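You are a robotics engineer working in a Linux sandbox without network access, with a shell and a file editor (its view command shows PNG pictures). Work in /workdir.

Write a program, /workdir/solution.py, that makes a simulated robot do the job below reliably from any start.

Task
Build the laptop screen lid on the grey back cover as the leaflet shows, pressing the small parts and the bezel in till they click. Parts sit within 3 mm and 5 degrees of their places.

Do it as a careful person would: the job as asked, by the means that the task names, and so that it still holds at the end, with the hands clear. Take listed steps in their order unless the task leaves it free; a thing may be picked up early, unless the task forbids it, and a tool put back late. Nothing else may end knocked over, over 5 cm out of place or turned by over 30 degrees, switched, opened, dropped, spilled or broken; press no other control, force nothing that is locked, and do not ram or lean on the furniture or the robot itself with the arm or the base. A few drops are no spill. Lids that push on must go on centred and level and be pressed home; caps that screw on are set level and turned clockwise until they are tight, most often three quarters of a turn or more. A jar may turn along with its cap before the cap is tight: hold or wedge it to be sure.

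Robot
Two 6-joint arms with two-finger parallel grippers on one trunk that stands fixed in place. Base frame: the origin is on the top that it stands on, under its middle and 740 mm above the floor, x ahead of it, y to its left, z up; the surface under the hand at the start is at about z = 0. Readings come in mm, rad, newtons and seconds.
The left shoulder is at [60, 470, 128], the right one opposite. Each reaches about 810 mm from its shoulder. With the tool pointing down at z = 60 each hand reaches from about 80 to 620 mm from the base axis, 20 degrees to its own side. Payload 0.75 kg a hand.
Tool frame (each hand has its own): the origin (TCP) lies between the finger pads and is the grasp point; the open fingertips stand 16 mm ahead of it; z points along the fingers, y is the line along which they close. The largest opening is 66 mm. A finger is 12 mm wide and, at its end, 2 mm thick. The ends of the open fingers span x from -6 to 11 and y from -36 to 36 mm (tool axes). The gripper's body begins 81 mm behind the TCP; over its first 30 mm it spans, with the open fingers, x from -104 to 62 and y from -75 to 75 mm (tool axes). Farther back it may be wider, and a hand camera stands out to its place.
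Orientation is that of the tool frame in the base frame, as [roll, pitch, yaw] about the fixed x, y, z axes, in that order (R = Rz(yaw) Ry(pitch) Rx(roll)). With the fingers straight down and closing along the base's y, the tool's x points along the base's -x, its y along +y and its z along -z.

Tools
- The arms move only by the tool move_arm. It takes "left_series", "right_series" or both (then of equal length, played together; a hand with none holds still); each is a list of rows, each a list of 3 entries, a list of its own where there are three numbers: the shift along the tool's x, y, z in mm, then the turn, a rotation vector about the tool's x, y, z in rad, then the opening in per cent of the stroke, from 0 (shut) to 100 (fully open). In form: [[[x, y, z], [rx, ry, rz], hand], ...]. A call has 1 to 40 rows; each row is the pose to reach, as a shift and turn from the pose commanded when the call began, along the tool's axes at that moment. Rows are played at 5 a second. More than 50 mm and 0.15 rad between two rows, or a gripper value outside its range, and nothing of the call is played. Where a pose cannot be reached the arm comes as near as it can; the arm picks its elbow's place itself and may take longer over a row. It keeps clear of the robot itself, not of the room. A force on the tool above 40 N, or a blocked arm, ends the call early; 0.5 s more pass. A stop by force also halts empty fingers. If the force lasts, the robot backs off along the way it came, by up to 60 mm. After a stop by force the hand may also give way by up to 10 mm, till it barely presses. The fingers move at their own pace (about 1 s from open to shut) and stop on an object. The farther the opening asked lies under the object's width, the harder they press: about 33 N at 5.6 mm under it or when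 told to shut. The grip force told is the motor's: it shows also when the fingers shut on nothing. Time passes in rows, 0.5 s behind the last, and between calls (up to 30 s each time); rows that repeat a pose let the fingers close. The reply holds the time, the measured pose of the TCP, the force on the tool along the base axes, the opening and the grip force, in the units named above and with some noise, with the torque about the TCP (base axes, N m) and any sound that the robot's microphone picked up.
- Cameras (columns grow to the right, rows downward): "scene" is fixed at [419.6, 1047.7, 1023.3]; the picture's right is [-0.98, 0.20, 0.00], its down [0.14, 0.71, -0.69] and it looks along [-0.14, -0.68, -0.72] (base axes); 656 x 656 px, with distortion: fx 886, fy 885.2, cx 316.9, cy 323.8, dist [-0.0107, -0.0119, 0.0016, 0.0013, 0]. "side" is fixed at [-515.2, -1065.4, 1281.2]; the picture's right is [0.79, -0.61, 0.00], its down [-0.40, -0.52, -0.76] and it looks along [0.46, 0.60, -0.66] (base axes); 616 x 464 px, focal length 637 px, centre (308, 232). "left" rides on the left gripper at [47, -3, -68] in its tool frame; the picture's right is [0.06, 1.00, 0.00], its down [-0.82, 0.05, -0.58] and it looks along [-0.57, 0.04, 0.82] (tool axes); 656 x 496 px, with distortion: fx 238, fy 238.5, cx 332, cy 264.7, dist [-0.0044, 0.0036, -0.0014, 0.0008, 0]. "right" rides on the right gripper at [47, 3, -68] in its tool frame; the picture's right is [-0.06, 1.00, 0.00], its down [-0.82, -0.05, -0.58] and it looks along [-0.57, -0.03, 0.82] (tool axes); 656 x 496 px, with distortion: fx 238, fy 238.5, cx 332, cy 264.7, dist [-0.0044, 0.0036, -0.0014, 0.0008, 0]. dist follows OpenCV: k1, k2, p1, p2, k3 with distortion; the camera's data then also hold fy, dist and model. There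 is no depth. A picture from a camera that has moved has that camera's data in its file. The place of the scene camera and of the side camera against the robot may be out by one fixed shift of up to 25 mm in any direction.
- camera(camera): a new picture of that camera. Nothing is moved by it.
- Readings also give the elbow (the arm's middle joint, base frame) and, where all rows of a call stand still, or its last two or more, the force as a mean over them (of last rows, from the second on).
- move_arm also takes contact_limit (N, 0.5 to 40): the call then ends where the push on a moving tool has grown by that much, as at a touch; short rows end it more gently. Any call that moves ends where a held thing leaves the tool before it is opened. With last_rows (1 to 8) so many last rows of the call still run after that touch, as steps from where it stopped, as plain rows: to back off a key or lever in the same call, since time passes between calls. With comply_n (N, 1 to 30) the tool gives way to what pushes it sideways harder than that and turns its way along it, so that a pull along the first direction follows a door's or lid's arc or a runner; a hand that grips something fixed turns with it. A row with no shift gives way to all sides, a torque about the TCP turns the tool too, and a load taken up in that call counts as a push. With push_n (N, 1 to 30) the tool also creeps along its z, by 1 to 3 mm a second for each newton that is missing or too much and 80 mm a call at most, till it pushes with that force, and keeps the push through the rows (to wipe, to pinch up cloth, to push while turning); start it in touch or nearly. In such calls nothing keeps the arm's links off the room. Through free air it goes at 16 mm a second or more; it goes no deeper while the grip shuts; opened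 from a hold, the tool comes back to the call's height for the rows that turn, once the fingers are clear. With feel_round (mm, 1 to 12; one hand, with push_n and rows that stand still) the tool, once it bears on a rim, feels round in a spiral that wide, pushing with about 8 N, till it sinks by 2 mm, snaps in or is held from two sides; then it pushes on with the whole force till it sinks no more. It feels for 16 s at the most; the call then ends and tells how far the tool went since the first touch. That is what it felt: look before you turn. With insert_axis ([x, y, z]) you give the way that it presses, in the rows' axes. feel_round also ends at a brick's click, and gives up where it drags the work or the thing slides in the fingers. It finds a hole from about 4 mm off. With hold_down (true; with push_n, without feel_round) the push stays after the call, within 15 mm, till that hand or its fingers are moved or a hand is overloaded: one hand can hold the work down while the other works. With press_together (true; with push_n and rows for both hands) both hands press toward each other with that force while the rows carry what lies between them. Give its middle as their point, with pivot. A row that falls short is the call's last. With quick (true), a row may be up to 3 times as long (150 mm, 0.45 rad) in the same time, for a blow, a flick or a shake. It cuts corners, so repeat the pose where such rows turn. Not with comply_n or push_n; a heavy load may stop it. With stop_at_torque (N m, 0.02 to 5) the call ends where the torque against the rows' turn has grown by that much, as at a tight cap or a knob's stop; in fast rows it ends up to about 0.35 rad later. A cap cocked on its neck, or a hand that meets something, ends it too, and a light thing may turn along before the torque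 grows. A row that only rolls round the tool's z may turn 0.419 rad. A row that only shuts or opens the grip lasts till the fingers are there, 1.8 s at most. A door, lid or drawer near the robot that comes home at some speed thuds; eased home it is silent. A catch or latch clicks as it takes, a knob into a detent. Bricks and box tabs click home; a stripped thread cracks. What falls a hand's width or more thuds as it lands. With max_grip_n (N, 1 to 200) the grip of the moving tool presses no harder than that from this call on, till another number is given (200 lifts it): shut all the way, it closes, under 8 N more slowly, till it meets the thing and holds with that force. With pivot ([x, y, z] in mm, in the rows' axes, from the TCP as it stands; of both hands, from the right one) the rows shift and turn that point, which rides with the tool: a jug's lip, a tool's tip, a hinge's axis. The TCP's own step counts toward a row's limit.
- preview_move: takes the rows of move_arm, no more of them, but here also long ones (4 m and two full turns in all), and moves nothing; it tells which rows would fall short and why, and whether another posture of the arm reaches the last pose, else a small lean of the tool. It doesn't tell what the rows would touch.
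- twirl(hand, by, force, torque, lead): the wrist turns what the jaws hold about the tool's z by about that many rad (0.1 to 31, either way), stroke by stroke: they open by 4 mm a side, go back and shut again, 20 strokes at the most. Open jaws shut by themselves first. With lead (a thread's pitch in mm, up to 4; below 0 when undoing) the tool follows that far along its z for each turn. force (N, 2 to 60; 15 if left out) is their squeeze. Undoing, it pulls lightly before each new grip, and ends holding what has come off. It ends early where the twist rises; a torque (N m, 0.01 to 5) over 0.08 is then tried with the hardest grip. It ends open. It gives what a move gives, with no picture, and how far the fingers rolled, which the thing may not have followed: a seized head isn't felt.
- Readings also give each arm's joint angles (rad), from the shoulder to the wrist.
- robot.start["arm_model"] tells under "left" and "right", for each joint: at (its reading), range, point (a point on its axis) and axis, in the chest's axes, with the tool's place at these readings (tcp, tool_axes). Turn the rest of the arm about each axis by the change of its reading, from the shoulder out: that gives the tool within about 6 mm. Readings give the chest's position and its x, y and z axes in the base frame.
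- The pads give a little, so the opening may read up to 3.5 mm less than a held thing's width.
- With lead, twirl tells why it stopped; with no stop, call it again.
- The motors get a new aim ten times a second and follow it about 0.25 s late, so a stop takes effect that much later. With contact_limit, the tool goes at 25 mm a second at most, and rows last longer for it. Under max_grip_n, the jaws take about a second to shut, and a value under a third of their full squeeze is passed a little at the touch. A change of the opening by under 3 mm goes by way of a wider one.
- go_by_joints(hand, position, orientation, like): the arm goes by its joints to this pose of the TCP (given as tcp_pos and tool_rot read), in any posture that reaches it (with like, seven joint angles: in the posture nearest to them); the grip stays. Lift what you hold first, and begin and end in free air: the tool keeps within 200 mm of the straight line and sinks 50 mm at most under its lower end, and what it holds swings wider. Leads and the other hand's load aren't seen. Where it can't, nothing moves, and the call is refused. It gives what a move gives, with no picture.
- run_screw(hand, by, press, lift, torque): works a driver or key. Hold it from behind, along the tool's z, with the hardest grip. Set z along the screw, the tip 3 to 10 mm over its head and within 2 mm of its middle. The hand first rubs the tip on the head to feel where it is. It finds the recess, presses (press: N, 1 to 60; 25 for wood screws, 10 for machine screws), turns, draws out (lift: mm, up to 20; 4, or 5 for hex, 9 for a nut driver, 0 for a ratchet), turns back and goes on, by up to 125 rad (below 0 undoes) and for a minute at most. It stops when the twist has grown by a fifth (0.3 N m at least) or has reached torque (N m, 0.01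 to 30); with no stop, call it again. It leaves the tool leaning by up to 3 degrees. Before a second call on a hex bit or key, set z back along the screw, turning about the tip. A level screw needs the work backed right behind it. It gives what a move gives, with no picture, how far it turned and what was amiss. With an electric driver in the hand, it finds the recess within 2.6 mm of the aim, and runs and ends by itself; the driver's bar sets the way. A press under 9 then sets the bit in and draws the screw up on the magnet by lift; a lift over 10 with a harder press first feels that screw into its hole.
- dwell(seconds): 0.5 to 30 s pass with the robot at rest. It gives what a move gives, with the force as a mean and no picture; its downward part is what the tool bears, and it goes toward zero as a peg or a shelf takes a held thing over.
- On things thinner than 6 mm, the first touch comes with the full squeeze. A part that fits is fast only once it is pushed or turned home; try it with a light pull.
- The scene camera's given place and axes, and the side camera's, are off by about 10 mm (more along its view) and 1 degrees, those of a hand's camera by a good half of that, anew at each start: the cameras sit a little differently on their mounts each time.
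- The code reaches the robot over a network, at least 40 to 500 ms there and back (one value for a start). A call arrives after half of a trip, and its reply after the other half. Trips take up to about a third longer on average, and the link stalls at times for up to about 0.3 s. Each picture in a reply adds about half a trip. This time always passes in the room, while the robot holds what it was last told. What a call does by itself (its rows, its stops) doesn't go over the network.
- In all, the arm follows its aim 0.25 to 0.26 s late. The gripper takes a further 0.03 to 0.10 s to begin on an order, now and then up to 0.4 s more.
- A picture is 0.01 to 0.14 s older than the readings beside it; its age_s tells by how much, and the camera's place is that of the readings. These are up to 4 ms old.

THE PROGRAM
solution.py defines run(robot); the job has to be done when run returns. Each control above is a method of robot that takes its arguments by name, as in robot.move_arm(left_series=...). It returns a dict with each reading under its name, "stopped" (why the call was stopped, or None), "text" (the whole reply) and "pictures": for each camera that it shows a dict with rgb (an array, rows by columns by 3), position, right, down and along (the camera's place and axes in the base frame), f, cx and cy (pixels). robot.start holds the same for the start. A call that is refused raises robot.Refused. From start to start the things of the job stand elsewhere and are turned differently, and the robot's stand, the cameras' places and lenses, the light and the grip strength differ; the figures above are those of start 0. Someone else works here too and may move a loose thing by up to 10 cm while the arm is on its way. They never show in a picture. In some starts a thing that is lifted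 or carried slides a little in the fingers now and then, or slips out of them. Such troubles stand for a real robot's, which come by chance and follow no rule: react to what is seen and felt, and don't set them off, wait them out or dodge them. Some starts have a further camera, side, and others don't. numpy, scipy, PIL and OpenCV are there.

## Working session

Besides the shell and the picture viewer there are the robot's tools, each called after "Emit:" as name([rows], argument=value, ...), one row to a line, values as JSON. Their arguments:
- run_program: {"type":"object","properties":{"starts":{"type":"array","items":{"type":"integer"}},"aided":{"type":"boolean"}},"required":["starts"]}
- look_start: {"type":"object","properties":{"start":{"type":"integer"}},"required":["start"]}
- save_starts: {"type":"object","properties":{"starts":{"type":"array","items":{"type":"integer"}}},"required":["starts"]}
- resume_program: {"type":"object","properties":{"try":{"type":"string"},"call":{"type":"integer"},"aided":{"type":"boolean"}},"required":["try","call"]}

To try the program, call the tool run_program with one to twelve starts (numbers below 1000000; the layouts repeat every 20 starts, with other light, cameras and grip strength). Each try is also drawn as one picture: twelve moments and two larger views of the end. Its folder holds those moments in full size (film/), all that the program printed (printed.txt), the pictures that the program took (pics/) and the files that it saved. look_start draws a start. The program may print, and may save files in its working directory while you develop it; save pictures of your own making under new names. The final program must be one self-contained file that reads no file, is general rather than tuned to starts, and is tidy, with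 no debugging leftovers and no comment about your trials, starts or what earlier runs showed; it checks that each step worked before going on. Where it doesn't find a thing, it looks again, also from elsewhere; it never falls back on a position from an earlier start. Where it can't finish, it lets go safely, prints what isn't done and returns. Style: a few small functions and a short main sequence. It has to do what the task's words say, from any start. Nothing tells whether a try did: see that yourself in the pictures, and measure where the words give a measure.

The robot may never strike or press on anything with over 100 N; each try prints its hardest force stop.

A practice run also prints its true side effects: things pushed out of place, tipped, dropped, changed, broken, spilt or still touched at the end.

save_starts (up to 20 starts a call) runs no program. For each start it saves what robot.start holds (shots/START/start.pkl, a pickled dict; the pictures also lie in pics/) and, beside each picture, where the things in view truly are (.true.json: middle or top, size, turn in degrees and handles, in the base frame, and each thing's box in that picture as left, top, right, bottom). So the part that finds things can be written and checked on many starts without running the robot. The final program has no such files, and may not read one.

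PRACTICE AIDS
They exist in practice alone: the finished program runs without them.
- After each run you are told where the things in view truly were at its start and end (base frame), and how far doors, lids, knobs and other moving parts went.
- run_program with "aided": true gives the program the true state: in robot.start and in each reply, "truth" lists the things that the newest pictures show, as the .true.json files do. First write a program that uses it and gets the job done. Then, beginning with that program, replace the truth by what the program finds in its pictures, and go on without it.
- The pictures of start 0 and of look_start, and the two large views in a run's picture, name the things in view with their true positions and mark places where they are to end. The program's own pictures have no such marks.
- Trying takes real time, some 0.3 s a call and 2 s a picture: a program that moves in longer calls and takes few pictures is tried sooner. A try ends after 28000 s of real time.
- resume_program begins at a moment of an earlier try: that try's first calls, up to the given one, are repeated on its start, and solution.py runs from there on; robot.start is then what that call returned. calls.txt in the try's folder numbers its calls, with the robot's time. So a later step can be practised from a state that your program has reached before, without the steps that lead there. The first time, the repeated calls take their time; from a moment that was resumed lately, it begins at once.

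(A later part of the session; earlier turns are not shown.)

```bash
cd /workdir && cat src/50_search.py src/60_bench.py src/65_survey.py
```

```text
# ---------------------------------------------------------------- searching pictures for things

ANY = (-180, 180)
# hue (degrees), saturation and brightness against the ground, and the least score of a sighting
LOOKS = {
    'left hinge': (ANY, (0, .3), (-.6, 9), .2), 'right hinge': (ANY, (0, .3), (-.6, 9), .2),
    'aerial': ((5, 62), (.2, 1), ANY, .2), 'microphone': ((-50, -7.5), (.3, 1), ANY, .25),
    'webcam': (ANY, (0, 1), ANY, .28), 'catch': ((28, 66), (.22, 1), ANY, .3),
    'clip': (ANY, (0, .2), (.15, 9), .43), 'cap': (ANY, (0, .55), (-9, -.1), .36),
    'bumper': ((-7.5, 11), (.35, 1), ANY, .2),
    'long bar': (ANY, (0, .22), (.1, 9), .2), 'short bar': (ANY, (0, .22), (.1, 9), .42),
}


class TopView:
    """A view as from straight above: rows run along x and columns along y, scale mm apart, at one height.

    Cells that the fingers or the hiding bodies cover are not free.
    """

    def __init__(self, view, height, scale, hiding):
        eye, ray = view.camera[:3, 3], view.rays(view.centre[None] * [1, .8])[0]
        above = max(eye[2] - height, 40)
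        half = min(1.15 * above, 400)
        self.scale, self.corner = scale, np.r_[eye[:2] + ray[:2] * above / max(-ray[2], .3) - half, height]
        self.cells = np.indices((int(2 * half / scale),) * 2).transpose(1, 2, 0)
        self.places = self.corner + self.cells @ np.eye(2, 3) * scale
        pixels = view.project(self.places).astype('f4')
        blurred = cv2.GaussianBlur(view.smooth, (0, 0), .35 * scale * view.focal[0] / above)
        self.rgb = cv2.remap(blurred, pixels, None, cv2.INTER_LINEAR, borderMode=cv2.BORDER_REPLICATE)
        self.free = cv2.erode(cv2.remap(view.free, pixels, None, cv2.INTER_NEAREST), np.ones((3, 3), 'u1'))
        for shape, frame in hiding:
            for low, high in zip(shape.low - [4, 4, 0], shape.high + [4, 4, 0]):
                rays = carry(frame, list(itertools.product(*zip(low, high)))) - eye
                shadow = (eye + rays * above / np.maximum(-rays[:, 2:], 5) - self.corner) / scale
                cv2.fillConvexPoly(self.free, cv2.convexHull(shadow[:, 1::-1].round().astype('i4')), 0)
        slopes = cv2.Sobel(self.rgb, -1, 0, 1) + 1j * cv2.Sobel(self.rgb, -1, 1, 0)
        edges = np.square(slopes / (self.rgb.mean(2, keepdims=True) + 25)).sum(2)
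        # complex numbers whose size tells how clear an edge is, and whose angle is twice its normal's
        self.edges = edges / (abs(edges) + .35) * self.free

    def clutter(self):
        """The cells where edges meet at an angle: things have corners, the borders of mats run straight."""
        real, imaginary, size = (cv2.blur(part, (11, 11)) for part in (self.edges.real, self.edges.imag, abs(self.edges)))
        return size - np.hypot(real, imaginary) > .1

    def contrasts(self):
        """For each cell: how clearly it stands out from the ground round it (0 to 1), and how much brighter it is."""
        neutral = 255 * (self.cells.sum(2, keepdims=True) % 2)
        ground = cv2.medianBlur(np.where(self.free[..., None], self.rgb, neutral).astype('u1'), 41)
        change = np.log((self.rgb + 15) / (ground.astype('f4') + 15))
        brightness = change.mean(2)
        contrast = np.hypot(brightness, 1.5 * norm(change - brightness[..., None], axis=2))
        return np.clip((contrast - .07) / .14, 0, 1) * self.free, brightness


@functools.lru_cache(None)
def outline(kind, scale):
    """The edge points that a thing shows from straight above, and the directions of its edges there."""
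    blank = {'rgb': np.zeros((400, 400, 3)), 'f': 5000 / scale, 'cx': 200, 'cy': 200}
    edges = visible_edges(View(blank, pose((0, 0, 5000), rot_x(np.pi))), [(SHAPES[kind], np.eye(4))])
    return edges.points, np.arctan2(edges.along[:, 1], edges.along[:, 0])


def match_large(view, kind, hiding, height, yaws):
    """The best (score, pose) matches of a large thing's outline in the view, if its underside is at that height."""
    points, directions = outline(kind, 4.)
    top = TopView(view, height + np.median(points[:, 2]), 4., hiding)
    half = int(norm(points, axis=1).max() / top.scale) + 3
    best, best_yaw = np.zeros(top.free.shape, 'f4'), np.zeros(top.free.shape)
    for yaw in yaws:
        cells = (points @ rot_z(yaw).T / top.scale + half).round().astype(int)
        stencil = np.zeros((2 * half + 1,) * 2, 'c8')
        np.add.at(stencil, (cells[:, 0], cells[:, 1]), -np.exp(2j * (yaw + directions)) / len(cells))
        layers = (top.edges.real, stencil.real), (top.edges.imag, stencil.imag), (top.free / np.float32(-4), abs(stencil))
        score = sum(cv2.filter2D(layer, -1, weights, borderType=cv2.BORDER_CONSTANT) for layer, weights in layers)
        best_yaw[score > best] = yaw
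        best = np.maximum(best, score)
    peaks = (best == cv2.dilate(best, np.ones((9, 9)))) & (best > .03)
    matches = sorted(zip(best[peaks], top.places[peaks], best_yaw[peaks]), key=lambda match: -match[0])
    return [(score, flat(*place[:2], height, yaw)) for score, place, yaw in matches[:2]]


def find_large(views, kind, hiding):
    """The sighting of the nest, the panel or the bezel that the views bear out best, as {thing: view}, or else {}."""
    height, yaws, turns, least = ((0, np.arange(-20, 21, 2.5), [0], .45) if kind == 'nest' else
                                  (12, np.arange(0, 180, 3), [0, np.pi], .62))

    def sighting(frame, view):
        thing = Thing(kind, frame, spread_of(6, 8, .05, .04))
        fit = thing.measure(view, hiding, 4, (16, 8, 4, 3), 0)
        #> say('  large', kind, view.n, round(fit.score, 2), round(fit.support), showp(thing.pose))
        thing.clarity = (fit.score - least + .1) * np.sqrt(fit.support)
        return thing, fit.score > least and fit.support > 120

    def evidence(thing):
        others = [view for view in views if view is not found[thing] and view.shows(thing.points()).mean() > .3]
        return thing.clarity + sum(max(sighting(thing.pose, view)[0].clarity, 0) for view in others)

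    matches = [(*match, view) for view in views for match in match_large(view, kind, hiding, height, rad(yaws))]
    found = {}
    for (_, frame, view), turn in itertools.product(sorted(matches, key=lambda match: -match[0])[:5], turns):
        thing, good = sighting(frame @ flat(0, 0, 0, turn), view)
        if good:
            found[thing] = view
    return {thing: found[thing] for thing in sorted(found, key=evidence)[-1:]}


@functools.lru_cache(None)
def small_stencil(kind):
    """Some points inside a small thing and on its outline, with the directions there. A hinge's arm counts less."""
    shape, dice = SHAPES[kind], np.random.default_rng(0)
    points, directions = outline(kind, 1.5)
    anywhere = dice.uniform(shape.low.min(0), shape.high.max(0), (2000, 3))
    weights = np.maximum(norm(points, axis=1), 35 if 'hinge' in kind else 200) ** -2
    chosen = dice.choice(len(points), 70, len(points) < 70, weights / weights.sum())
    return anywhere[shape.distances(anywhere, 2) == 0][:30], points[chosen], directions[chosen]


def match_small(top, kind, likeness):
    """The best (score, pose) matches of a small thing, at the cells whose colour is like its own."""
    inside, rim, directions = small_stencil(kind)
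    likely = (cv2.blur(likeness, (3, 3) if kind in SMALL_PARTS else (7, 7)) > .55) & (top.cells.sum(2) % 2 == 0)
    centres, places, likeness = np.flatnonzero(likely)[:, None], top.places[likely], likeness + .4 * (top.free == 0)
    yaws = np.arange(0, 2 * np.pi if 'hinge' in kind else np.pi, max(3 / SHAPES[kind].size[1], .04))
    scores = []
    for yaw in yaws:
        on_rim, within = (centres + (points @ rot_z(yaw).T / top.scale).round().astype(int) @ [len(likely), 1, 0]
                          for points in (rim, inside))
        agreement = (top.edges.take(on_rim, mode='clip') @ -np.exp(-2j * (yaw + directions)).astype('c8')).real
        scores.append(agreement / len(rim) * likeness.take(within, mode='clip').mean(1))
    best, best_yaw, matches = np.max(scores, 0), yaws[np.argmax(scores, 0)], []
    while len(matches) < 3 and best.max(initial=0) > LOOKS[kind][3]:
        frame = flat(*places[best.argmax(), :2], 0, best_yaw[best.argmax()])
        matches.append((best.max(), frame))
        best = best * (Thing(kind, frame).gaps(places) > 8)
    return matches


def come_to_rest(thing, supports, eye):
    """Slides a thing seen at the bench's height toward the eye, till it lies on the supports."""
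    sky = thing.place + 5000 * UP
    height = 5000 * (1 - np.median(np.minimum(trace(supports, sky, thing.points() * [1, 1, 0] - sky)[0], 1)))
    thing.pose = pose((eye - thing.place) * height / eye[2]) @ thing.pose


def find_small(view, kinds, hiding, others, allowed, supports=()):
    """The things of these kinds that the view shows at the allowed places, on the bench or on the supports."""
    top = TopView(view, 5, 1.5, hiding)
    stands_out, brightness = top.contrasts()
    stands_out *= allowed(top.places.reshape(-1, 3)).reshape(stands_out.shape)
    hue, saturation, _ = cv2.split(cv2.cvtColor(top.rgb / 255, cv2.COLOR_RGB2HSV))
    found = []
    for kind in kinds:
        likeness, (*ranges, least) = stands_out, LOOKS[kind]
        for values, (low, high) in zip((wrap(hue, 360), saturation, brightness), ranges):
            likeness = likeness * (values >= low) * (values <= high)
        if 'hinge' in kind:  # it may mirror the bench so well that only its holes and rims stand out
            likeness = cv2.dilate(likeness, np.ones((9, 9)))
        for score, frame in match_small(top, kind, likeness):
            thing = Thing(kind, frame, spread_of(3, .7, .005, .06))
            come_to_rest(thing, supports, view.camera[:3, 3])
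            thing.clarity = score * thing.measure(view, others, 1, (6, 3), 0).score / least
            found += [thing] * bool(thing.clarity > 1)
    return found
# ---------------------------------------------------------------- what is known of the bench

LARGE = ('panel', 'bezel')


def overlap(one, other):
    """Whether two sightings claim the same room."""
    if norm(one.place - other.place) > 220:
        return False
    return any((a.gaps(carry(b.pose, small_stencil(b.kind)[0])) < 2).mean() > .25 or
               (a.kind == b.kind and norm(a.place - b.place) < 14) for a, b in ((one, other), (other, one)))


class Bench:
    """The two arms and the things round them. The nest, as it was first seen, fixes the frame for all."""

    def __init__(self, robot):
        self.sounds = []  # the snaps and pops heard with the present part
        self.arms = [Arm(robot, side, self.sounds) for side in SIDES]
        self.nest = self.move = self.hold = None
        self.loose, self.built, self.scenery = [], [], []
        self.clues = []  # places worth a look when something is missing
        self.astray = set()  # the kinds of parts that got out of the fingers and may lie on top of others
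        self.failed = []  # the moves that went wrong with the present part
        self.misfits = 0  # how often the present part was let go in its seat to no avail
        self.covered = {}  # for the panel and the bezel: their first place, and the points they have covered all along
        self.strange = np.zeros((0, 4))  # balls over things that are no part of the job

    def other(self, arm):
        return self.arms[arm is self.arms[0]]

    def clicked(self):
        return self.sounds[-1:] == ['snap']

    def sightings(self, *kinds):
        return sorted((thing for thing in self.loose if thing.kind in kinds), key=lambda thing: -thing.clarity)

    def credible(self, kind):
        """The sightings that are clear enough to be tried again, after the moves that failed on them."""
        return [thing for thing in self.sightings(kind) if kind in LARGE or
                thing.clarity * .75 ** sum(norm(move.origin[:3, 3] - thing.place) < 15 for move in self.failed) >= 1]

    def things(self, but=None):
        return [thing for thing in [self.nest] + self.built + self.loose + self.scenery if thing not in (None, but)]

    def bodies(self):
        return self.things() + [(SHAPES['mat'], self.nest.pose)]

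    def pillars(self):
        return np.vstack([MAST_BALLS, self.strange] + [base_balls(arm.shoulder) for arm in self.arms])

    def is_over_lid(self, place):
        return self.nest.spans(place[None], 10)[0]

    def holds_place(self, places):
        """Whether things of the job can lie at these places."""
        beside_nest = abs(carry(inv(self.nest.pose), places)[..., :2] + [50, 0]) < [350, 580]
        clear = [norm(places[..., :2] - arm.shoulder[:2], axis=-1) > 118 for arm in self.arms]
        return beside_nest.all(-1) & np.all(clear, 0) & (norm(places[..., :2], axis=-1) > 50) & (places[..., 0] > -30)

    def get_bearings(self, arm, view, joints, doubt=1., tries=1, least=(.5, 50)):
        """Where the tips were in the view, by the lid in it, or None. The arm's calibration learns from it."""
        tips, lid = view.camera @ inv(arm.mount), [self.nest] + self.built
        spread = spread_of(2, 1, .008, .008) * doubt ** 2
        fit = fit_bodies(view, lid, [body for body in self.bodies() if body not in lid], tips[:3, 3], spread, tries,
                         (20, 10, 5, 3) if doubt > 1 else (12, 6, 3))
        #> note_fix(self, arm, view, fit, tips)
        if fit.score < least[0] or fit.support < least[1]:
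            return None
        if fit.support > 140:
            arm.calibration.learn(joints, inv(fit.motion) @ tips, inv(inv(fit.spread) - .9 * inv(spread)))
        return inv(fit.motion) @ tips

    def look(self, arm, sure=False):
        """A new view from the hand, with the hand's pose put right by the lid. With sure, the lid has to show."""
        view = arm.view()
        if self.hold:
            self.hold.follow()
        least = (.3, 15) if sure else (.42, 50) if self.is_over_lid(arm.tips()[:3, 3]) else (.6, 100)
        tips = self.get_bearings(arm, view, arm.joints, 1, 3 if sure else 1, least)
        if tips is None and sure:
            tips = self.get_bearings(arm, view, arm.joints, 2, 12)
            if tips is None:
                raise Trouble('the lid does not show as it should')
        if tips is not None:
            arm.correct(tips)
            view.camera = tips @ arm.mount
        if self.hold:
            self.hold.follow()
        return view

    def measure(self, thing, views, tries):
        """Fits the thing to one view after the other, and tells the mean score."""
        scores = []
        for view in views:
            scores.append(thing.measure(view, self.bodies(), tries).score)
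            thing.loosen(np.diag([.3, 3, .7, .004, .002, .001]) ** 2, thing.place)  # a view along the lid tells little of y
        return np.mean(scores)

    def check_large(self, view):
        """Follows the loose panel and bezel in the view, and forgets one that has gone from its place."""
        for thing in self.sightings(*LARGE):
            thing.loosen(spread_of(2.5, 1, .006, .006), view.camera[:3, 3])
            fit = thing.measure(view, self.bodies(), 3, least=.62)
            if 0 < fit.score < .3 and fit.support > 80 * fit.score:
                self.forget(thing)

    def find_on_top(self, view, kind):
        """The things of a kind that lie on the lid, the panel or the bezel."""
        supports = [thing for thing in self.things() if thing.kind in LARGE + ('nest',)]
        hiding = [thing for thing in self.built if thing.kind not in LARGE] + [(SHAPES['tapes and pads'], self.nest.pose)]
        return find_small(view, [kind], hiding, supports,
                          lambda places: np.any([thing.spans(places, 8) for thing in supports], 0), supports)

    def notice(self, views):
        """Takes in the things that the views show. Of sightings that claim the same room, the clearest stays."""
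        for kind in LARGE:
            if not any(thing.kind == kind for thing in self.things()):
                self.loose += find_large([view for view in views if view.camera[2, 3] > 160], kind, self.scenery)
        large = [thing for thing in self.things() if thing.kind in LARGE]
        hiding, fresh = [self.nest] + self.built + self.scenery + large, []
        kinds = [kind for kind in LOOKS if kind not in ORDER or kind in ORDER[len(self.built):]]
        for view in views:
            fresh += find_small(view, kinds, hiding, large, self.holds_place)
            for kind in self.astray.intersection(kinds):
                fresh += self.find_on_top(view, kind)
        fresh.sort(key=lambda thing: -thing.clarity)
        for thing in self.sightings(*LOOKS):
            again = next((new for new in fresh if new.kind == thing.kind and overlap(new, thing)), None)
            if again:
                thing.clarity = max(thing.clarity, again.clarity)
            if again and not self.is_over_lid(thing.place):  # on the lid, a first sighting tells little of the height
                half_turn = np.pi * (thing.kind in SMALL_PARTS and again.pose[:3, 0] @ thing.pose[:3, 0] < 0)
                thing.pose, thing.spread = again.pose @ flat(0, 0, 0, half_turn), again.spread
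        kept = []
        for thing in sorted(self.sightings(*LOOKS) + fresh, key=lambda thing: -thing.clarity):
            if not any(overlap(thing, other) for other in kept):
                kept.append(thing)
        self.loose = self.sightings(*LARGE) + kept
        #> note_loose(self, views)

    def forget(self, thing):
        self.loose.remove(thing)
        self.clues.append(thing.place)

    def clearance(self, arm, path):
        """How near the hand and its load come to anything along a path of joint angles."""
        riding, load = np.vstack([finger_balls(round(arm.opening))[::2], HAND_BALLS]), None
        if self.hold and self.hold.arm is arm:
            load = self.hold.thing
            points = carry(self.hold.grip @ inv(load.pose), load.points(60))
            riding = np.vstack([riding, np.c_[points, .04 * norm(points, axis=1)]])
        other = self.other(arm)
        pillars, things = np.vstack([self.pillars(), carry_balls(other.tips(), HAND_BALLS)]), self.things(load)
        stations = [carry_balls(arm.tips(joints), riding) for joints in path]
        beside = [gap_to_balls(balls, pillars) for balls in stations]
        unavoidable = max(20 - min(beside[0], beside[-1]), 0) if load else 0
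        return min([min(beside) + unavoidable] + [gap_to_bodies(balls, things) for balls in stations])

    def travel(self, arm, goal, pace=1.):
        """Takes the tips to the goal: up, round the shoulder as low as is safe, and down."""
        arm.local = np.zeros(6)
        start, ways = arm.tips(), []
        for height, radius in ((45, None), (65, None), (45, 380), (65, 380), (105, None), (105, 380), (170, 330)):
            first, last = (pose(UP * max(height - end[2, 3], 0)) @ end for end in (start, goal))
            swing = arm.swing(first, last, radius)
            ways.append((self.clearance(arm, swing) - len(ways) / 2, arm.line(start, first) + swing + arm.line(last, goal)))
            if ways[-1][0] > 16:
                break
        #> say('travel', arm.side, showp(goal), np.round([way[0] for way in ways]))
        arm.follow(max(ways, key=lambda way: way[0])[1], pace)

    def park(self, arm):
        rest = arm.outward(215, 0, 200)
        if norm(arm.tips()[:3, 3] - rest[:3, 3]) > 60:
            self.travel(arm, rest @ flat(0, 0, 0, np.clip(-arm.joints[5], -1.6, 1.6)))

    def go(self, arm, goal, pace=1.):
        self.park(self.other(arm))
        self.travel(arm, goal, pace)
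# ---------------------------------------------------------------- looking round

# radius, height and bearings (degrees) of the tips for a look over the bench
SURVEY = ((215, 212, (-25, -85)), (365, 212, (-85, -50, -15)), (500, 190, (5, -22, -48, -75)))
PLACE_WIDTH = 800.  # from one work place on the bench to the next
# places over the nest (y toward the arm's side), yaw and lean (degrees) from which an arm is calibrated
CALIBRATION_POSES = ((-20, 60, 170, 0, 15), (-30, 110, 130, -80, 0), (40, 100, 90, -160, 10), (-70, 20, 90, 0, -10),
                     (0, 80, 110, 70, 10))


def sweep(bench, arm, offset=0., roll=0.):
    """Pictures of the arm's side of the bench, each with its joint angles."""
    shots = []
    arm.opening = WIDEST
    for radius, height, bearings in SURVEY:
        for bearing in bearings:
            bench.go(arm, arm.outward(radius, rad(bearing + offset), height, roll))
            shots.append((arm.snapshot(), arm.joints))
    return shots


def find_nest(bench, arm, shots):
    """Finds the nest in the arm's pictures, with more from higher up if need be, and sets the arm's frame by it."""
    for further in ((380, -60, 270, 1), (440, -70, 230, -.7), (450, -45, 230, -1.5), None):
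        ahead = {arm.view(picture, joints): joints for picture, joints in shots if abs(arm.tips(joints)[1, 3]) < 220}
        found = {**find_large(ahead, 'nest', []), **find_large(ahead, 'nest', find_large(ahead, 'panel', []))}
        if found:
            nest = max(found, key=lambda thing: thing.clarity)
            bench.nest = bench.nest or Thing('nest', flat(*nest.place[:2], 0, yaw_of(nest.pose)))
            joints = ahead[found[nest]]
            tips = bench.nest.pose @ inv(nest.pose) @ arm.tips(joints)
            return arm.calibration.learn(joints, tips, spread_of(4, 3, .015, .005))
        if further:
            bench.go(arm, arm.outward(further[0], rad(further[1]), *further[2:]))
            shots.append((arm.snapshot(), arm.joints))
    raise Trouble('the back cover was not found')


def calibrate(bench, arm, shots=()):
    """Looks at the nest from several sides to learn the arm's errors, and uses earlier shots too."""
    close = []
    for x, y, z, yaw, lean in CALIBRATION_POSES:
        turn = rot_z(rad(arm.sign * yaw)) @ rot_y(rad(lean))
        poses = (bench.nest.pose @ pose((x, arm.sign * (y + nearer), z), turn) for nearer in range(0, 200, 25))
        for tips in itertools.islice((tips for tips in poses if arm.reaches(tips, .1)), 1):
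            bench.go(arm, tips)
            close.append((arm.snapshot(), arm.joints))
    for doubt, tries, used in ((3, 10, close), (1, 2, close + list(shots))):
        for picture, joints in used:
            view = arm.view(picture, joints)
            bench.check_large(view)
            bench.get_bearings(arm, view, joints, doubt, tries)


def find_leaflet(bench, views):
    """A leaflet leans behind each work place. The hands keep off them, and their pictures are not taken for parts."""
    leaflet = Thing('leaflet', bench.nest.pose @ pose((190, 0, 0), rot_y(rad(-54))), spread_of(12, 2, .01, .03))
    for view in sorted(views, key=lambda view: -view.shows(leaflet.points()).sum())[:3]:
        leaflet.measure(view, [], 8, (16, 8, 4))
        leaflet.loosen(spread_of(3, 1, .005, .005), leaflet.place)
    bench.scenery = [Thing('leaflet', leaflet.pose @ pose((0, y, 0))) for y in (0, PLACE_WIDTH, -PLACE_WIDTH)]


def get_to_know(bench):
    """Looks over the bench with both arms, calibrates them on the nest and notes what lies about."""
    shots = {}
    for arm in bench.arms:
        arm.resync()
    for arm in bench.arms:
        shots[arm] = sweep(bench, arm)
        arm.mount = find_mount([picture for picture, _ in shots[arm]], TIPS @ arm.mount, arm.width)
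        find_nest(bench, arm, shots[arm])
        if not bench.sightings('panel'):
            bench.loose += find_large([arm.view(*shot) for shot in shots[arm]], 'panel', [])
        calibrate(bench, arm, shots[arm])
    views = [arm.view(*shot) for arm in bench.arms for shot in shots[arm]]
    find_leaflet(bench, views)
    bench.loose = []
    bench.notice(views)


def view_from_above(bench, place, height=230., number=0):
    """A view down on the place by the arm that gets the best one; each number looks from another side."""
    options = []
    for arm, roll, lean in itertools.product(bench.arms, (0, 1.3, -1.3, 2.6, -2.6), (0, .3, -.3)):
        bearing = np.arctan2(*(place - arm.shoulder)[1::-1])
        turn = rot_z(bearing + roll) @ rot_y(lean)
        eye = place * [1, 1, 0] + turn @ rot_y(-.2) @ UP * height
        tips = arm.calibration.tips(np.clip(arm.joints_for(pose(eye - turn @ arm.mount[:3, 3], turn)), LOWEST + .1, HIGHEST - .1))
        cost = norm((tips @ arm.mount)[:3, 3] - eye) / 15 + norm(place - arm.shoulder) / 200 + 3 * abs(lean)
        cost += abs(roll - (0, 1.3, -1.3)[number % 3]) + max(25 - bench.clearance(arm, [arm.joints_for(tips)]), 0)
        options.append((cost, arm, tips))
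    _, arm, tips = min(options, key=lambda option: option[0])
    arm.opening = WIDEST
    bench.go(arm, tips)
    view = bench.look(arm)
    bench.check_large(view)
    return view


def follow_clues(bench, kind, count=1):
    """Looks where things lay before, the latest first, till so many of that kind are seen beyond doubt."""
    def missing():
        return sum(thing.clarity > 1.5 for thing in bench.credible(kind)) < count

    while bench.clues and missing():
        place = bench.clues.pop()
        for number in range(3):
            if missing():
                bench.notice([view_from_above(bench, place, 300 if kind in LARGE else 250, number)])


def look_everywhere(bench, kind, roll):
    for arm in bench.arms:
        if not bench.credible(kind):
            views = [arm.view(*shot) for shot in sweep(bench, arm, 8, roll)]
            for view in views:
                bench.check_large(view)
            bench.notice(views)
```

```bash
cd /workdir && cat src/70_plan.py src/45_arm.py; cat dev/snd.sh dev/f.sh dev/k.sh dev/build.sh
```

```text
# ---------------------------------------------------------------- planning a move

Move = collections.namedtuple('Move', 'cost arm thing grasp width opening origin goal')
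HOVER = 40.  # how high over a thing the hand stops to look at it
ROOMS = ((6, 0), (4, 1.5))  # how far each finger may stand off a thing before it grips, and the cost of that


def level_grasps(kind):
    """The ways to hold a thing: the tips' pose in its frame, its width there and a cost."""
    if 'hinge' in kind:
        return [(flat(-20.5, 0, 2.5, np.pi), 26, 0), (flat(-20.5, 0, 2.5), 26, 1)]
    if kind == 'panel':
        return [(flat(3, s * 85.3, 7, yaw), 2, 0) for s in BOTH for yaw in (0, np.pi)]
    if kind == 'bezel':
        return [(flat(-86, 0, 6, s * np.pi / 2), 33, 0) for s in BOTH]
    length, width, height, _ = SMALL_PARTS[kind]
    height -= 4.2 if kind == 'bumper' else 3.4
    by_the_ends = [(flat(0, 0, height, yaw), length, 1.5 if kind == 'cap' else 3) for yaw in (0, np.pi)]
    return by_the_ends + [(flat(0, 0, height, s * np.pi / 2), width, 0) for s in BOTH if kind != 'cap']


def grasps(kind):
    """The level grasps, and the same with the hand leaning, which reaches farther."""
    for (grasp, width, cost), lean in itertools.product(level_grasps(kind), (0, 10, -10, 20, -20, 30, -30, 38)):
        leaning = grasp @ pose((-3 * rad(lean), 0, 4 * abs(np.sin(rad(lean)))), rot_y(rad(lean)))
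        yield leaning, width, cost + (lean / (22 if lean > 0 else 15)) ** 2


def reach_cost(arm, tips):
    if tilt_of(tips) > rad(45) or not all(arm.reaches(pose(UP * height) @ tips, .05) for height in (0, HOVER)):
        return np.inf
    joints = arm.joints_for(tips)
    return 6 * max(LOWEST[2] + .5 - joints[2], 0) + 3 * max(abs(joints[5]) - 2.6, 0)


def crowding_cost(bench, arm, tips, opening, things):
    """A cost that grows as the fingers and the hand come near the things and the robot's own mast and feet."""
    fingers, hand = carry_balls(tips, finger_balls(round(opening))), carry_balls(tips, HAND_BALLS)
    pillars = bench.pillars()
    near = min(gap_to_bodies(fingers, things), gap_to_balls(fingers, pillars) - 4)
    far = min(gap_to_bodies(hand, set(things + bench.built)), gap_to_balls(hand, pillars),
              gap_to_balls(hand, base_balls(arm.shoulder)) / 3,
              gap_to_balls(link_balls(arm.shoulder, arm.joints_for(tips)), MAST_BALLS))
    return (max(6 - near, 0) / 2) ** 2 + (max(20 - far, 0) / 6) ** 2


def hovers_over(arm, tips):
    return norm(difference(pose(UP * HOVER) @ tips, arm.tips()) * [1, 1, 1, 50, 50, 50]) < 22


def plan_move(bench, thing, goals, hovering=None):
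    """The cheapest way to take the thing to one of the (pose, cost) goals, or None. An arm that hovers there keeps the job."""
    best = Move(40, *[None] * 7)
    for arm, (grasp, width, cost) in itertools.product([hovering] if hovering else bench.arms, grasps(thing.kind)):
        cost += reach_cost(arm, thing.pose @ grasp) + (arm is hovering and not hovers_over(arm, thing.pose @ grasp))
        for move in bench.failed:
            likeness = move.grasp[:3, 1] @ grasp[:3, 1]
            cost += 1.5 * (move.arm is arm and likeness > .9) + 1.2 * (abs(likeness) > .9 and thing.kind in SMALL_PARTS)
        if cost >= best.cost:
            continue
        cost, opening = min((cost + extra + crowding_cost(bench, arm, thing.pose @ grasp, width + 2 * room, bench.things(thing)),
                             width + 2 * room) for room, extra in ROOMS)
        for goal, goal_cost in goals:
            if cost + goal_cost < best.cost and cost + goal_cost + reach_cost(arm, goal @ grasp) < best.cost:
                total = cost + goal_cost + reach_cost(arm, goal @ grasp)
                total += crowding_cost(bench, arm, goal @ grasp, width, bench.scenery)
                best = min(best, Move(total, arm, thing, grasp, width, opening, thing.pose, goal), key=lambda move: move.cost)
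    return best if best.arm else None


def thing_on_top(bench, thing, move):
    """The loose panel or bezel, if it lies over the thing or leaves the fingers no room."""
    for large in bench.sightings(*LARGE):
        if large is not thing and (thing.kind not in LARGE or large.place[2] > thing.place[2]):
            if large.gaps(thing.points(100)).min() < 2:
                return large
            if move and thing.kind not in LARGE:
                if gap_to_bodies(carry_balls(thing.pose @ move.grasp, finger_balls(move.opening)), [large]) < 2:
                    return large
    return None


def spots_aside(bench, thing, centre, span, keep_off):
    """(pose, cost) goals round the centre where the thing keeps off the others and off the (points, weight) given."""
    pillars = bench.pillars()
    feet = [carry(flat(x, y, 0, angle), (radius, 0, 0)) for x, y, z, radius in pillars[pillars[:, 2] < 1]
            for angle in np.arange(0, 6.2, 1.05) if norm((x, y) - centre[:2]) < 400]
    lid = carry(bench.nest.pose, np.mgrid[-128:113:8j, -155:155:12j, 0:1].reshape(3, -1).T)
    groups = keep_off + [(np.vstack([lid] + feet + [other.points(100) for other in bench.scenery]), 30)]
    groups += [(other.points(60 if other.kind in LARGE else 12), 10 if other.kind in LARGE else 2)
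               for other in bench.loose if other is not thing and not ('bar' in other.kind and thing.kind == 'bezel')]
    near = 1.5 * span + norm(thing.shape.size) / 2 + 30
    groups = [(points[norm((points - centre)[:, :2], axis=1) < near], weight) for points, weight in groups]
    points, weights = zip(*[group for group in groups if len(group[0])])
    starts, points = np.cumsum([0] + [len(group) for group in points[:-1]]), np.vstack(points)
    spots = []
    for yaw in yaw_of(bench.nest.pose) + rad(np.arange(0, 360, 30)):
        turned = []
        for shift in itertools.product(np.linspace(-span, span, 19), repeat=2):
            spot = Thing(thing.kind, flat(*(centre[:2] + shift), centre[2], yaw))
            crowding = np.maximum(1 - np.minimum.reduceat(spot.gaps(points), starts) / 28, 0) ** 2
            turned.append((spot.pose, crowding @ weights + norm(shift) / 150 + abs(wrap(yaw - yaw_of(thing.pose))) / 3))
        spots += sorted(turned, key=lambda spot: spot[1])[:4]
    return spots
# ---------------------------------------------------------------- driving the soft arms

WIDEST = 66.
STIFFNESS = np.array([78, 135, 190, 70, 54, 30]) * 1e3  # N mm a rad
JOINT_CHOICES = [np.array(choice) for choice in itertools.product((False, True), repeat=6) if any(choice)]


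class Trouble(Exception):
    """A step did not work as it should."""


class Arm:
    """One arm. Poses are those of its fingertips, as the calibration and the last look tell them."""

    def __init__(self, robot, side, sounds):
        self.robot, self.side, self.sign, self.sounds = robot, side, SIDES[side], sounds
        self.shoulder = np.add(robot.start['chest position'], robot.start['arm_model'][side]['point'][1]).round()
        self.calibration = Calibration(self.shoulder)
        self.local = np.zeros(6)  # what the last look found beyond the calibration
        self.bias = np.zeros(6)  # what the joints' aims need beyond their known sag
        self.opening = WIDEST
        self.read(robot.start)
        self.commanded, self.in_step = self.tool, False
        picture = robot.start['pictures'][side]
        axes = Rotation.from_matrix(np.array([picture['right'], picture['down'], picture['along']]).T).as_matrix()
        self.mount = inv(self.tool @ TIPS) @ pose(picture['position'], axes)

    def read(self, reply):
        turn = Rotation.from_euler('xyz', reply[self.side + '_tool_rot']).as_matrix()
        self.tool = pose(reply[self.side + '_tcp_pos'], turn)
        self.joints = joint_angles(self.shoulder, self.tool)
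        self.width, self.reply = reply[self.side + '_width'], reply
        self.listen(reply)

    def listen(self, reply):
        for heard in re.findall('heard: (.*)', reply['text']):
            self.sounds += re.findall('snap|pop', heard)

    def tips(self, joints=None):
        model = self.calibration.tips(self.joints if joints is None else joints)
        return nudge(self.local, model[:3, 3]) @ model

    def joints_for(self, tips):
        return self.calibration.joints(nudge(-self.local, tips[:3, 3]) @ tips)

    def reaches(self, tips, margin=0.):
        joints = self.joints_for(tips)
        return bool(np.all((joints > LOWEST + margin) & (joints < HIGHEST - margin)))

    def correct(self, tips):
        """Takes this as the true pose of the tips, till they travel elsewhere."""
        self.local = difference(tips, self.calibration.tips(self.joints))

    def snapshot(self):
        reply = self.robot.camera(camera=self.side)
        self.listen(reply)
        return reply['pictures'][self.side]

    def view(self, picture=None, joints=None):
        view = View(picture or self.snapshot(), self.tips(joints) @ self.mount)
        tool = view.camera @ inv(TIPS @ self.mount)
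        for piece, s in itertools.product(FINGER_PIECES, BOTH):
            corners = view.project(carry(tool, np.add(piece, [0, self.width / 2, 0]) * [1, s, 1]))
            cv2.fillConvexPoly(view.free, cv2.convexHull(corners.round().astype('i4')), 0)
        view.free = cv2.erode(view.free, np.ones((5, 5), 'u1'))
        return view

    def aim(self, joints, heading=0.):
        """The command that leaves the joints at these angles when they come there with that heading."""
        forearm = np.sin(joints[1] + joints[2])
        lever = np.sin(joints[1] + ELBOW_OFFSET) + forearm / 2
        sag = np.array([0, 17 * lever, 11 * forearm, 0, 0, 0])
        friction = np.array([6, 6.5 + 6 * max(lever, 0), 8, 3.5, 3.5, 5])
        return joints + self.bias + (friction * heading - sag) / 1e3

    def send(self, poses):
        """Plays poses of the tool with the present opening. Tells what hindered the arm, if anything did."""
        steps = [inv(self.commanded) @ goal for goal in poses]
        rows = [[step[:3, 3].round(4).tolist(), rot_vector(step).round(7).tolist(), 100 * self.opening / WIDEST]
                for step in steps]
        try:
            self.read(self.robot.move_arm(**{self.side + '_series': rows}))
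        except self.robot.Refused as refusal:
            raise Trouble(f'the {self.side} arm refused a move: {refusal}') from None
        self.commanded = poses[-1]
        hindrance = self.reply['stopped'] or ('out of reach' in self.reply['text'] and 'out of reach')
        if hindrance:
            self.commanded, self.in_step = self.tool, False
        return hindrance

    def play(self, aims):
        """Sends the joints' aims as rows, with more rows between those that lie too far apart."""
        poses = [self.commanded]
        for aim in aims:
            last, step = poses[-1], difference(tool_pose(self.shoulder, aim), poses[-1])
            count = int(max(norm(step[:3]) / 48, norm(step[3:]) / .145)) + 1
            poses += [nudge(step * (k + 1) / count, last[:3, 3]) @ last for k in range(count)]
        for first in range(1, len(poses), 40):
            hindrance = self.send(poses[first:first + 40])
            if hindrance:
                raise Trouble(f'the {self.side} arm was stopped: {hindrance}')

    def resync(self):
        """Makes the commanded pose a known one. The hand has to be in free air."""
        goal = tool_pose(self.shoulder, self.aim(self.joints))
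        try:
            self.read(self.robot.go_by_joints(
                hand=self.side, position=goal[:3, 3].tolist(), like=list(self.reply[self.side + '_joint angles']),
                orientation=Rotation.from_matrix(goal[:3, :3]).as_euler('xyz').tolist()))
            self.commanded, self.bias, self.in_step = goal, np.zeros(6), not self.reply['stopped']
        except self.robot.Refused as refusal:
            print(refusal)

    def follow(self, path, pace=1.):
        """Moves through a list of joint angles, starting and stopping softly."""
        path = np.vstack([self.joints, np.clip(path, LOWEST, HIGHEST)])
        tools = [tool_pose(self.shoulder, joints) for joints in path]
        steps = [difference(b, a) for a, b in zip(tools, tools[1:])]
        marks = np.cumsum([0] + [max(norm(s[:3]) / 45, norm(s[3:]) / .14, 1e-6) / pace for s in steps])
        count = int(marks[-1]) + 4
        speeds = np.minimum(np.minimum(np.arange(count) + 1, np.arange(count)[::-1] * .8 + .4) / 2.4, 1)
        stops = np.cumsum(speeds) / speeds.sum() * marks[-1]
        rows = np.array([np.interp(np.r_[0, stops], marks, joint) for joint in path.T]).T
        aims, heading = [], np.zeros(6)
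        for before, joints in zip(rows, rows[1:]):
            heading = np.clip(heading + (joints - before) / .002, -1, 1)
            aims.append(self.aim(joints, heading))
        self.play(aims + [aims[-1], self.aim(path[-1])])

    def line(self, start, goal):
        """Joint angles along the straight way between two poses of the tips."""
        step = difference(goal, start)
        count = int(norm(step[:3]) / 15) + 1
        return [self.joints_for(nudge(step * (k + 1) / count, start[:3, 3]) @ start) for k in range(count)]

    def swing(self, start, goal, radius=None):
        """Joint angles for a swing round the shoulder, with the wrist drawn to that radius on the way if one is given."""
        ends = []
        for tips in (start, goal):
            wrist, yaw = carry(tips, WRIST) - self.shoulder, yaw_of(tips)
            bearing = np.arctan2(wrist[1], wrist[0])
            ends.append([norm(wrist[:2]), bearing, tips[2, 3], wrap(yaw - bearing), *rot_vector(rot_z(-yaw) @ tips[:3, :3])])
        corners = [ends[0]] + [[radius or end[0]] + end[1:] for end in ends] + [ends[1]]
        path = []
        for a, b in zip(corners, corners[1:]):
            count = int(norm(np.subtract(b, a) * [1, 500, 1, 120, 200, 200, 0]) / 25) + 2
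            for out, bearing, height, roll, *lean in np.linspace(a, b, count)[1:]:
                turn = rot_z(bearing + roll) @ rot(lean)
                place = self.shoulder + rot_z(bearing)[:, 0] * out - turn @ WRIST
                path.append(self.joints_for(pose((*place[:2], height), turn)))
        return path

    def outward(self, radius, bearing, height, roll=0.):
        """A pose of the tips, pointing down. Its bearing from the shoulder counts away from the robot's middle."""
        return flat(*self.shoulder[:2], 0, self.sign * bearing) @ flat(radius, 0, height, self.sign * roll)

    def glide(self, goal, pace=.5):
        self.follow(self.line(self.tips(), goal), pace)

    def settle(self, goal, tolerance, tries, above=0., at=np.eye(4)):
        """Nudges the arm till the frame at, which rides on the tips, is within the tolerances of the goal,
        or that far above it on the arc along which the shoulder lets it down. Tells whether it got there.

        Each joint that is moved stops a little off, so as few and as short levers are moved as will do.
        """
        for remaining in range(tries, -1, -1):
            now = self.tips() @ at
            effects = self.calibration.effects(self.joints, now[:3, 3])
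            arc, weights = effects[:, 1] / -effects[2, 1], np.eye(6)
            weights[:, 2] += arc * [1, 1, 0, 1, 1, 1] * (above > 0)
            weights /= np.array(tolerance)[:, None]
            miss, effects = weights @ (difference(goal, now) - above * arc), weights @ effects
            if abs(miss).max() < 1 or not remaining:
                return abs(miss).max() < 1
            options = []
            for choice in JOINT_CHOICES:
                step = np.zeros(6)
                step[choice] = np.linalg.lstsq(effects[:, choice], miss, rcond=None)[0]
                options.append((norm(miss - effects @ step) ** 2 + norm(effects[:, choice] * .001) ** 2, tuple(step)))
            step = np.array(min(options)[1])
            wanted = self.joints + step
            self.play([self.aim(wanted, np.sign(step))] * 2 + [self.aim(wanted)])
            #> DBG.log.append((self.side, wanted, step, self.joints, self.bias.copy()))
            self.bias = np.clip(.95 * self.bias + np.clip(.2 * (wanted - self.joints), -.003, .003), -.008, .008)

    def press(self, depth, force):
        """Lets the shoulder sink by depth and then bears down with about that force."""
        tips = self.tips()[:3, 3]
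        effects = self.calibration.effects(self.joints, tips)
        shoulder = np.eye(6)[1]
        sunk = [self.aim(self.joints + shoulder * share * depth / -effects[2, 1], shoulder) for share in (.3, .7, 1)]
        self.play(sunk + [sunk[-1] - share * force * effects[2] / STIFFNESS for share in (.2, .5, 1, 1)])

    def relax(self):
        self.play([self.aim(self.joints)] * 2)

    def grip(self, opening):
        self.opening = float(np.clip(opening, 0, WIDEST))
        self.send([self.commanded] * 2)
#!/bin/bash
for r in /workdir/runs/$1_start${2:-*}; do echo -n "${r##*start}: "; grep -E "=====|heard|poke|press |TOUCH|PRINT" $r/out.txt | sed -E 's/.*===== (left |right )?(...).*/|\2/; s/.*heard: ([a-z, ]*).*/<\1>/; s/.*poke \[[^]]*\] ([0-9.]+).*/k\1/; s/.*press ([0-9.]+).*/p\1/; s/.*TOUCH.*//; s/.*PRINT.*/!/; s/snap/S/g; s/pop/P/g' | tr -d '\n' | sed 's/k3k7k10k13/K/g; s/k0k3k6k10/K/g' | cut -c1-520; echo; done
#!/bin/bash
# f.sh RUN from_call to_call [extra exclude regex]
awk -v a=$2 -v b=$3 '{c=substr($1,2)+0; if (c>=a && c<=b) print}' /workdir/runs/$1/out.txt | grep -vE "${4:-NOTHING}" | sed -E 's/cover \[array\((.*)\)\]/\1/; s/cover \[\]//; s/ +/ /g; s/\[ /[/g; s/ \]/]/g; s/\. / /g; s/\.\]/]/g; s/ [0-9]+s\]/]/; s/\[0., 0\]$//; s/\(the readings are from after the stop\); the commanded pose is now the measured one//' | cut -c1-200
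#!/bin/bash
# k.sh RUN kind nth ncalls [exclude]
a=$(grep "===== $2" runs/$1/out.txt | sed -n ${3}p | sed 's/\[//; s/ .*//'); dev/f.sh $1 $a $((a+$4)) "${5:-loose|fix|travel|large|see|miss|width|at grasp}" | cut -c1-${6:-140}
#!/bin/bash
# build.sh            -> final solution.py (debug lines '#> ' stripped)
# build.sh dev [more] -> debug lines on, dev/debug.py and more files appended
cd /workdir; python3 - "$@" <<'PY'
import sys,glob,re
dev=sys.argv[1:2]==['dev']
parts=[open(f).read().strip('\n') for f in sorted(glob.glob('src/*.py'))+(['dev/debug.py']+sys.argv[2:])*dev]
s='\n\n\n'.join(parts)+'\n'
s=s.replace('#> ','') if dev else re.sub(r'(?m)^ *#> .*\n','',s)
compile(s,'solution.py','exec');open('solution.py','w').write(s);print(s.count('\n'),'lines')
PY
```

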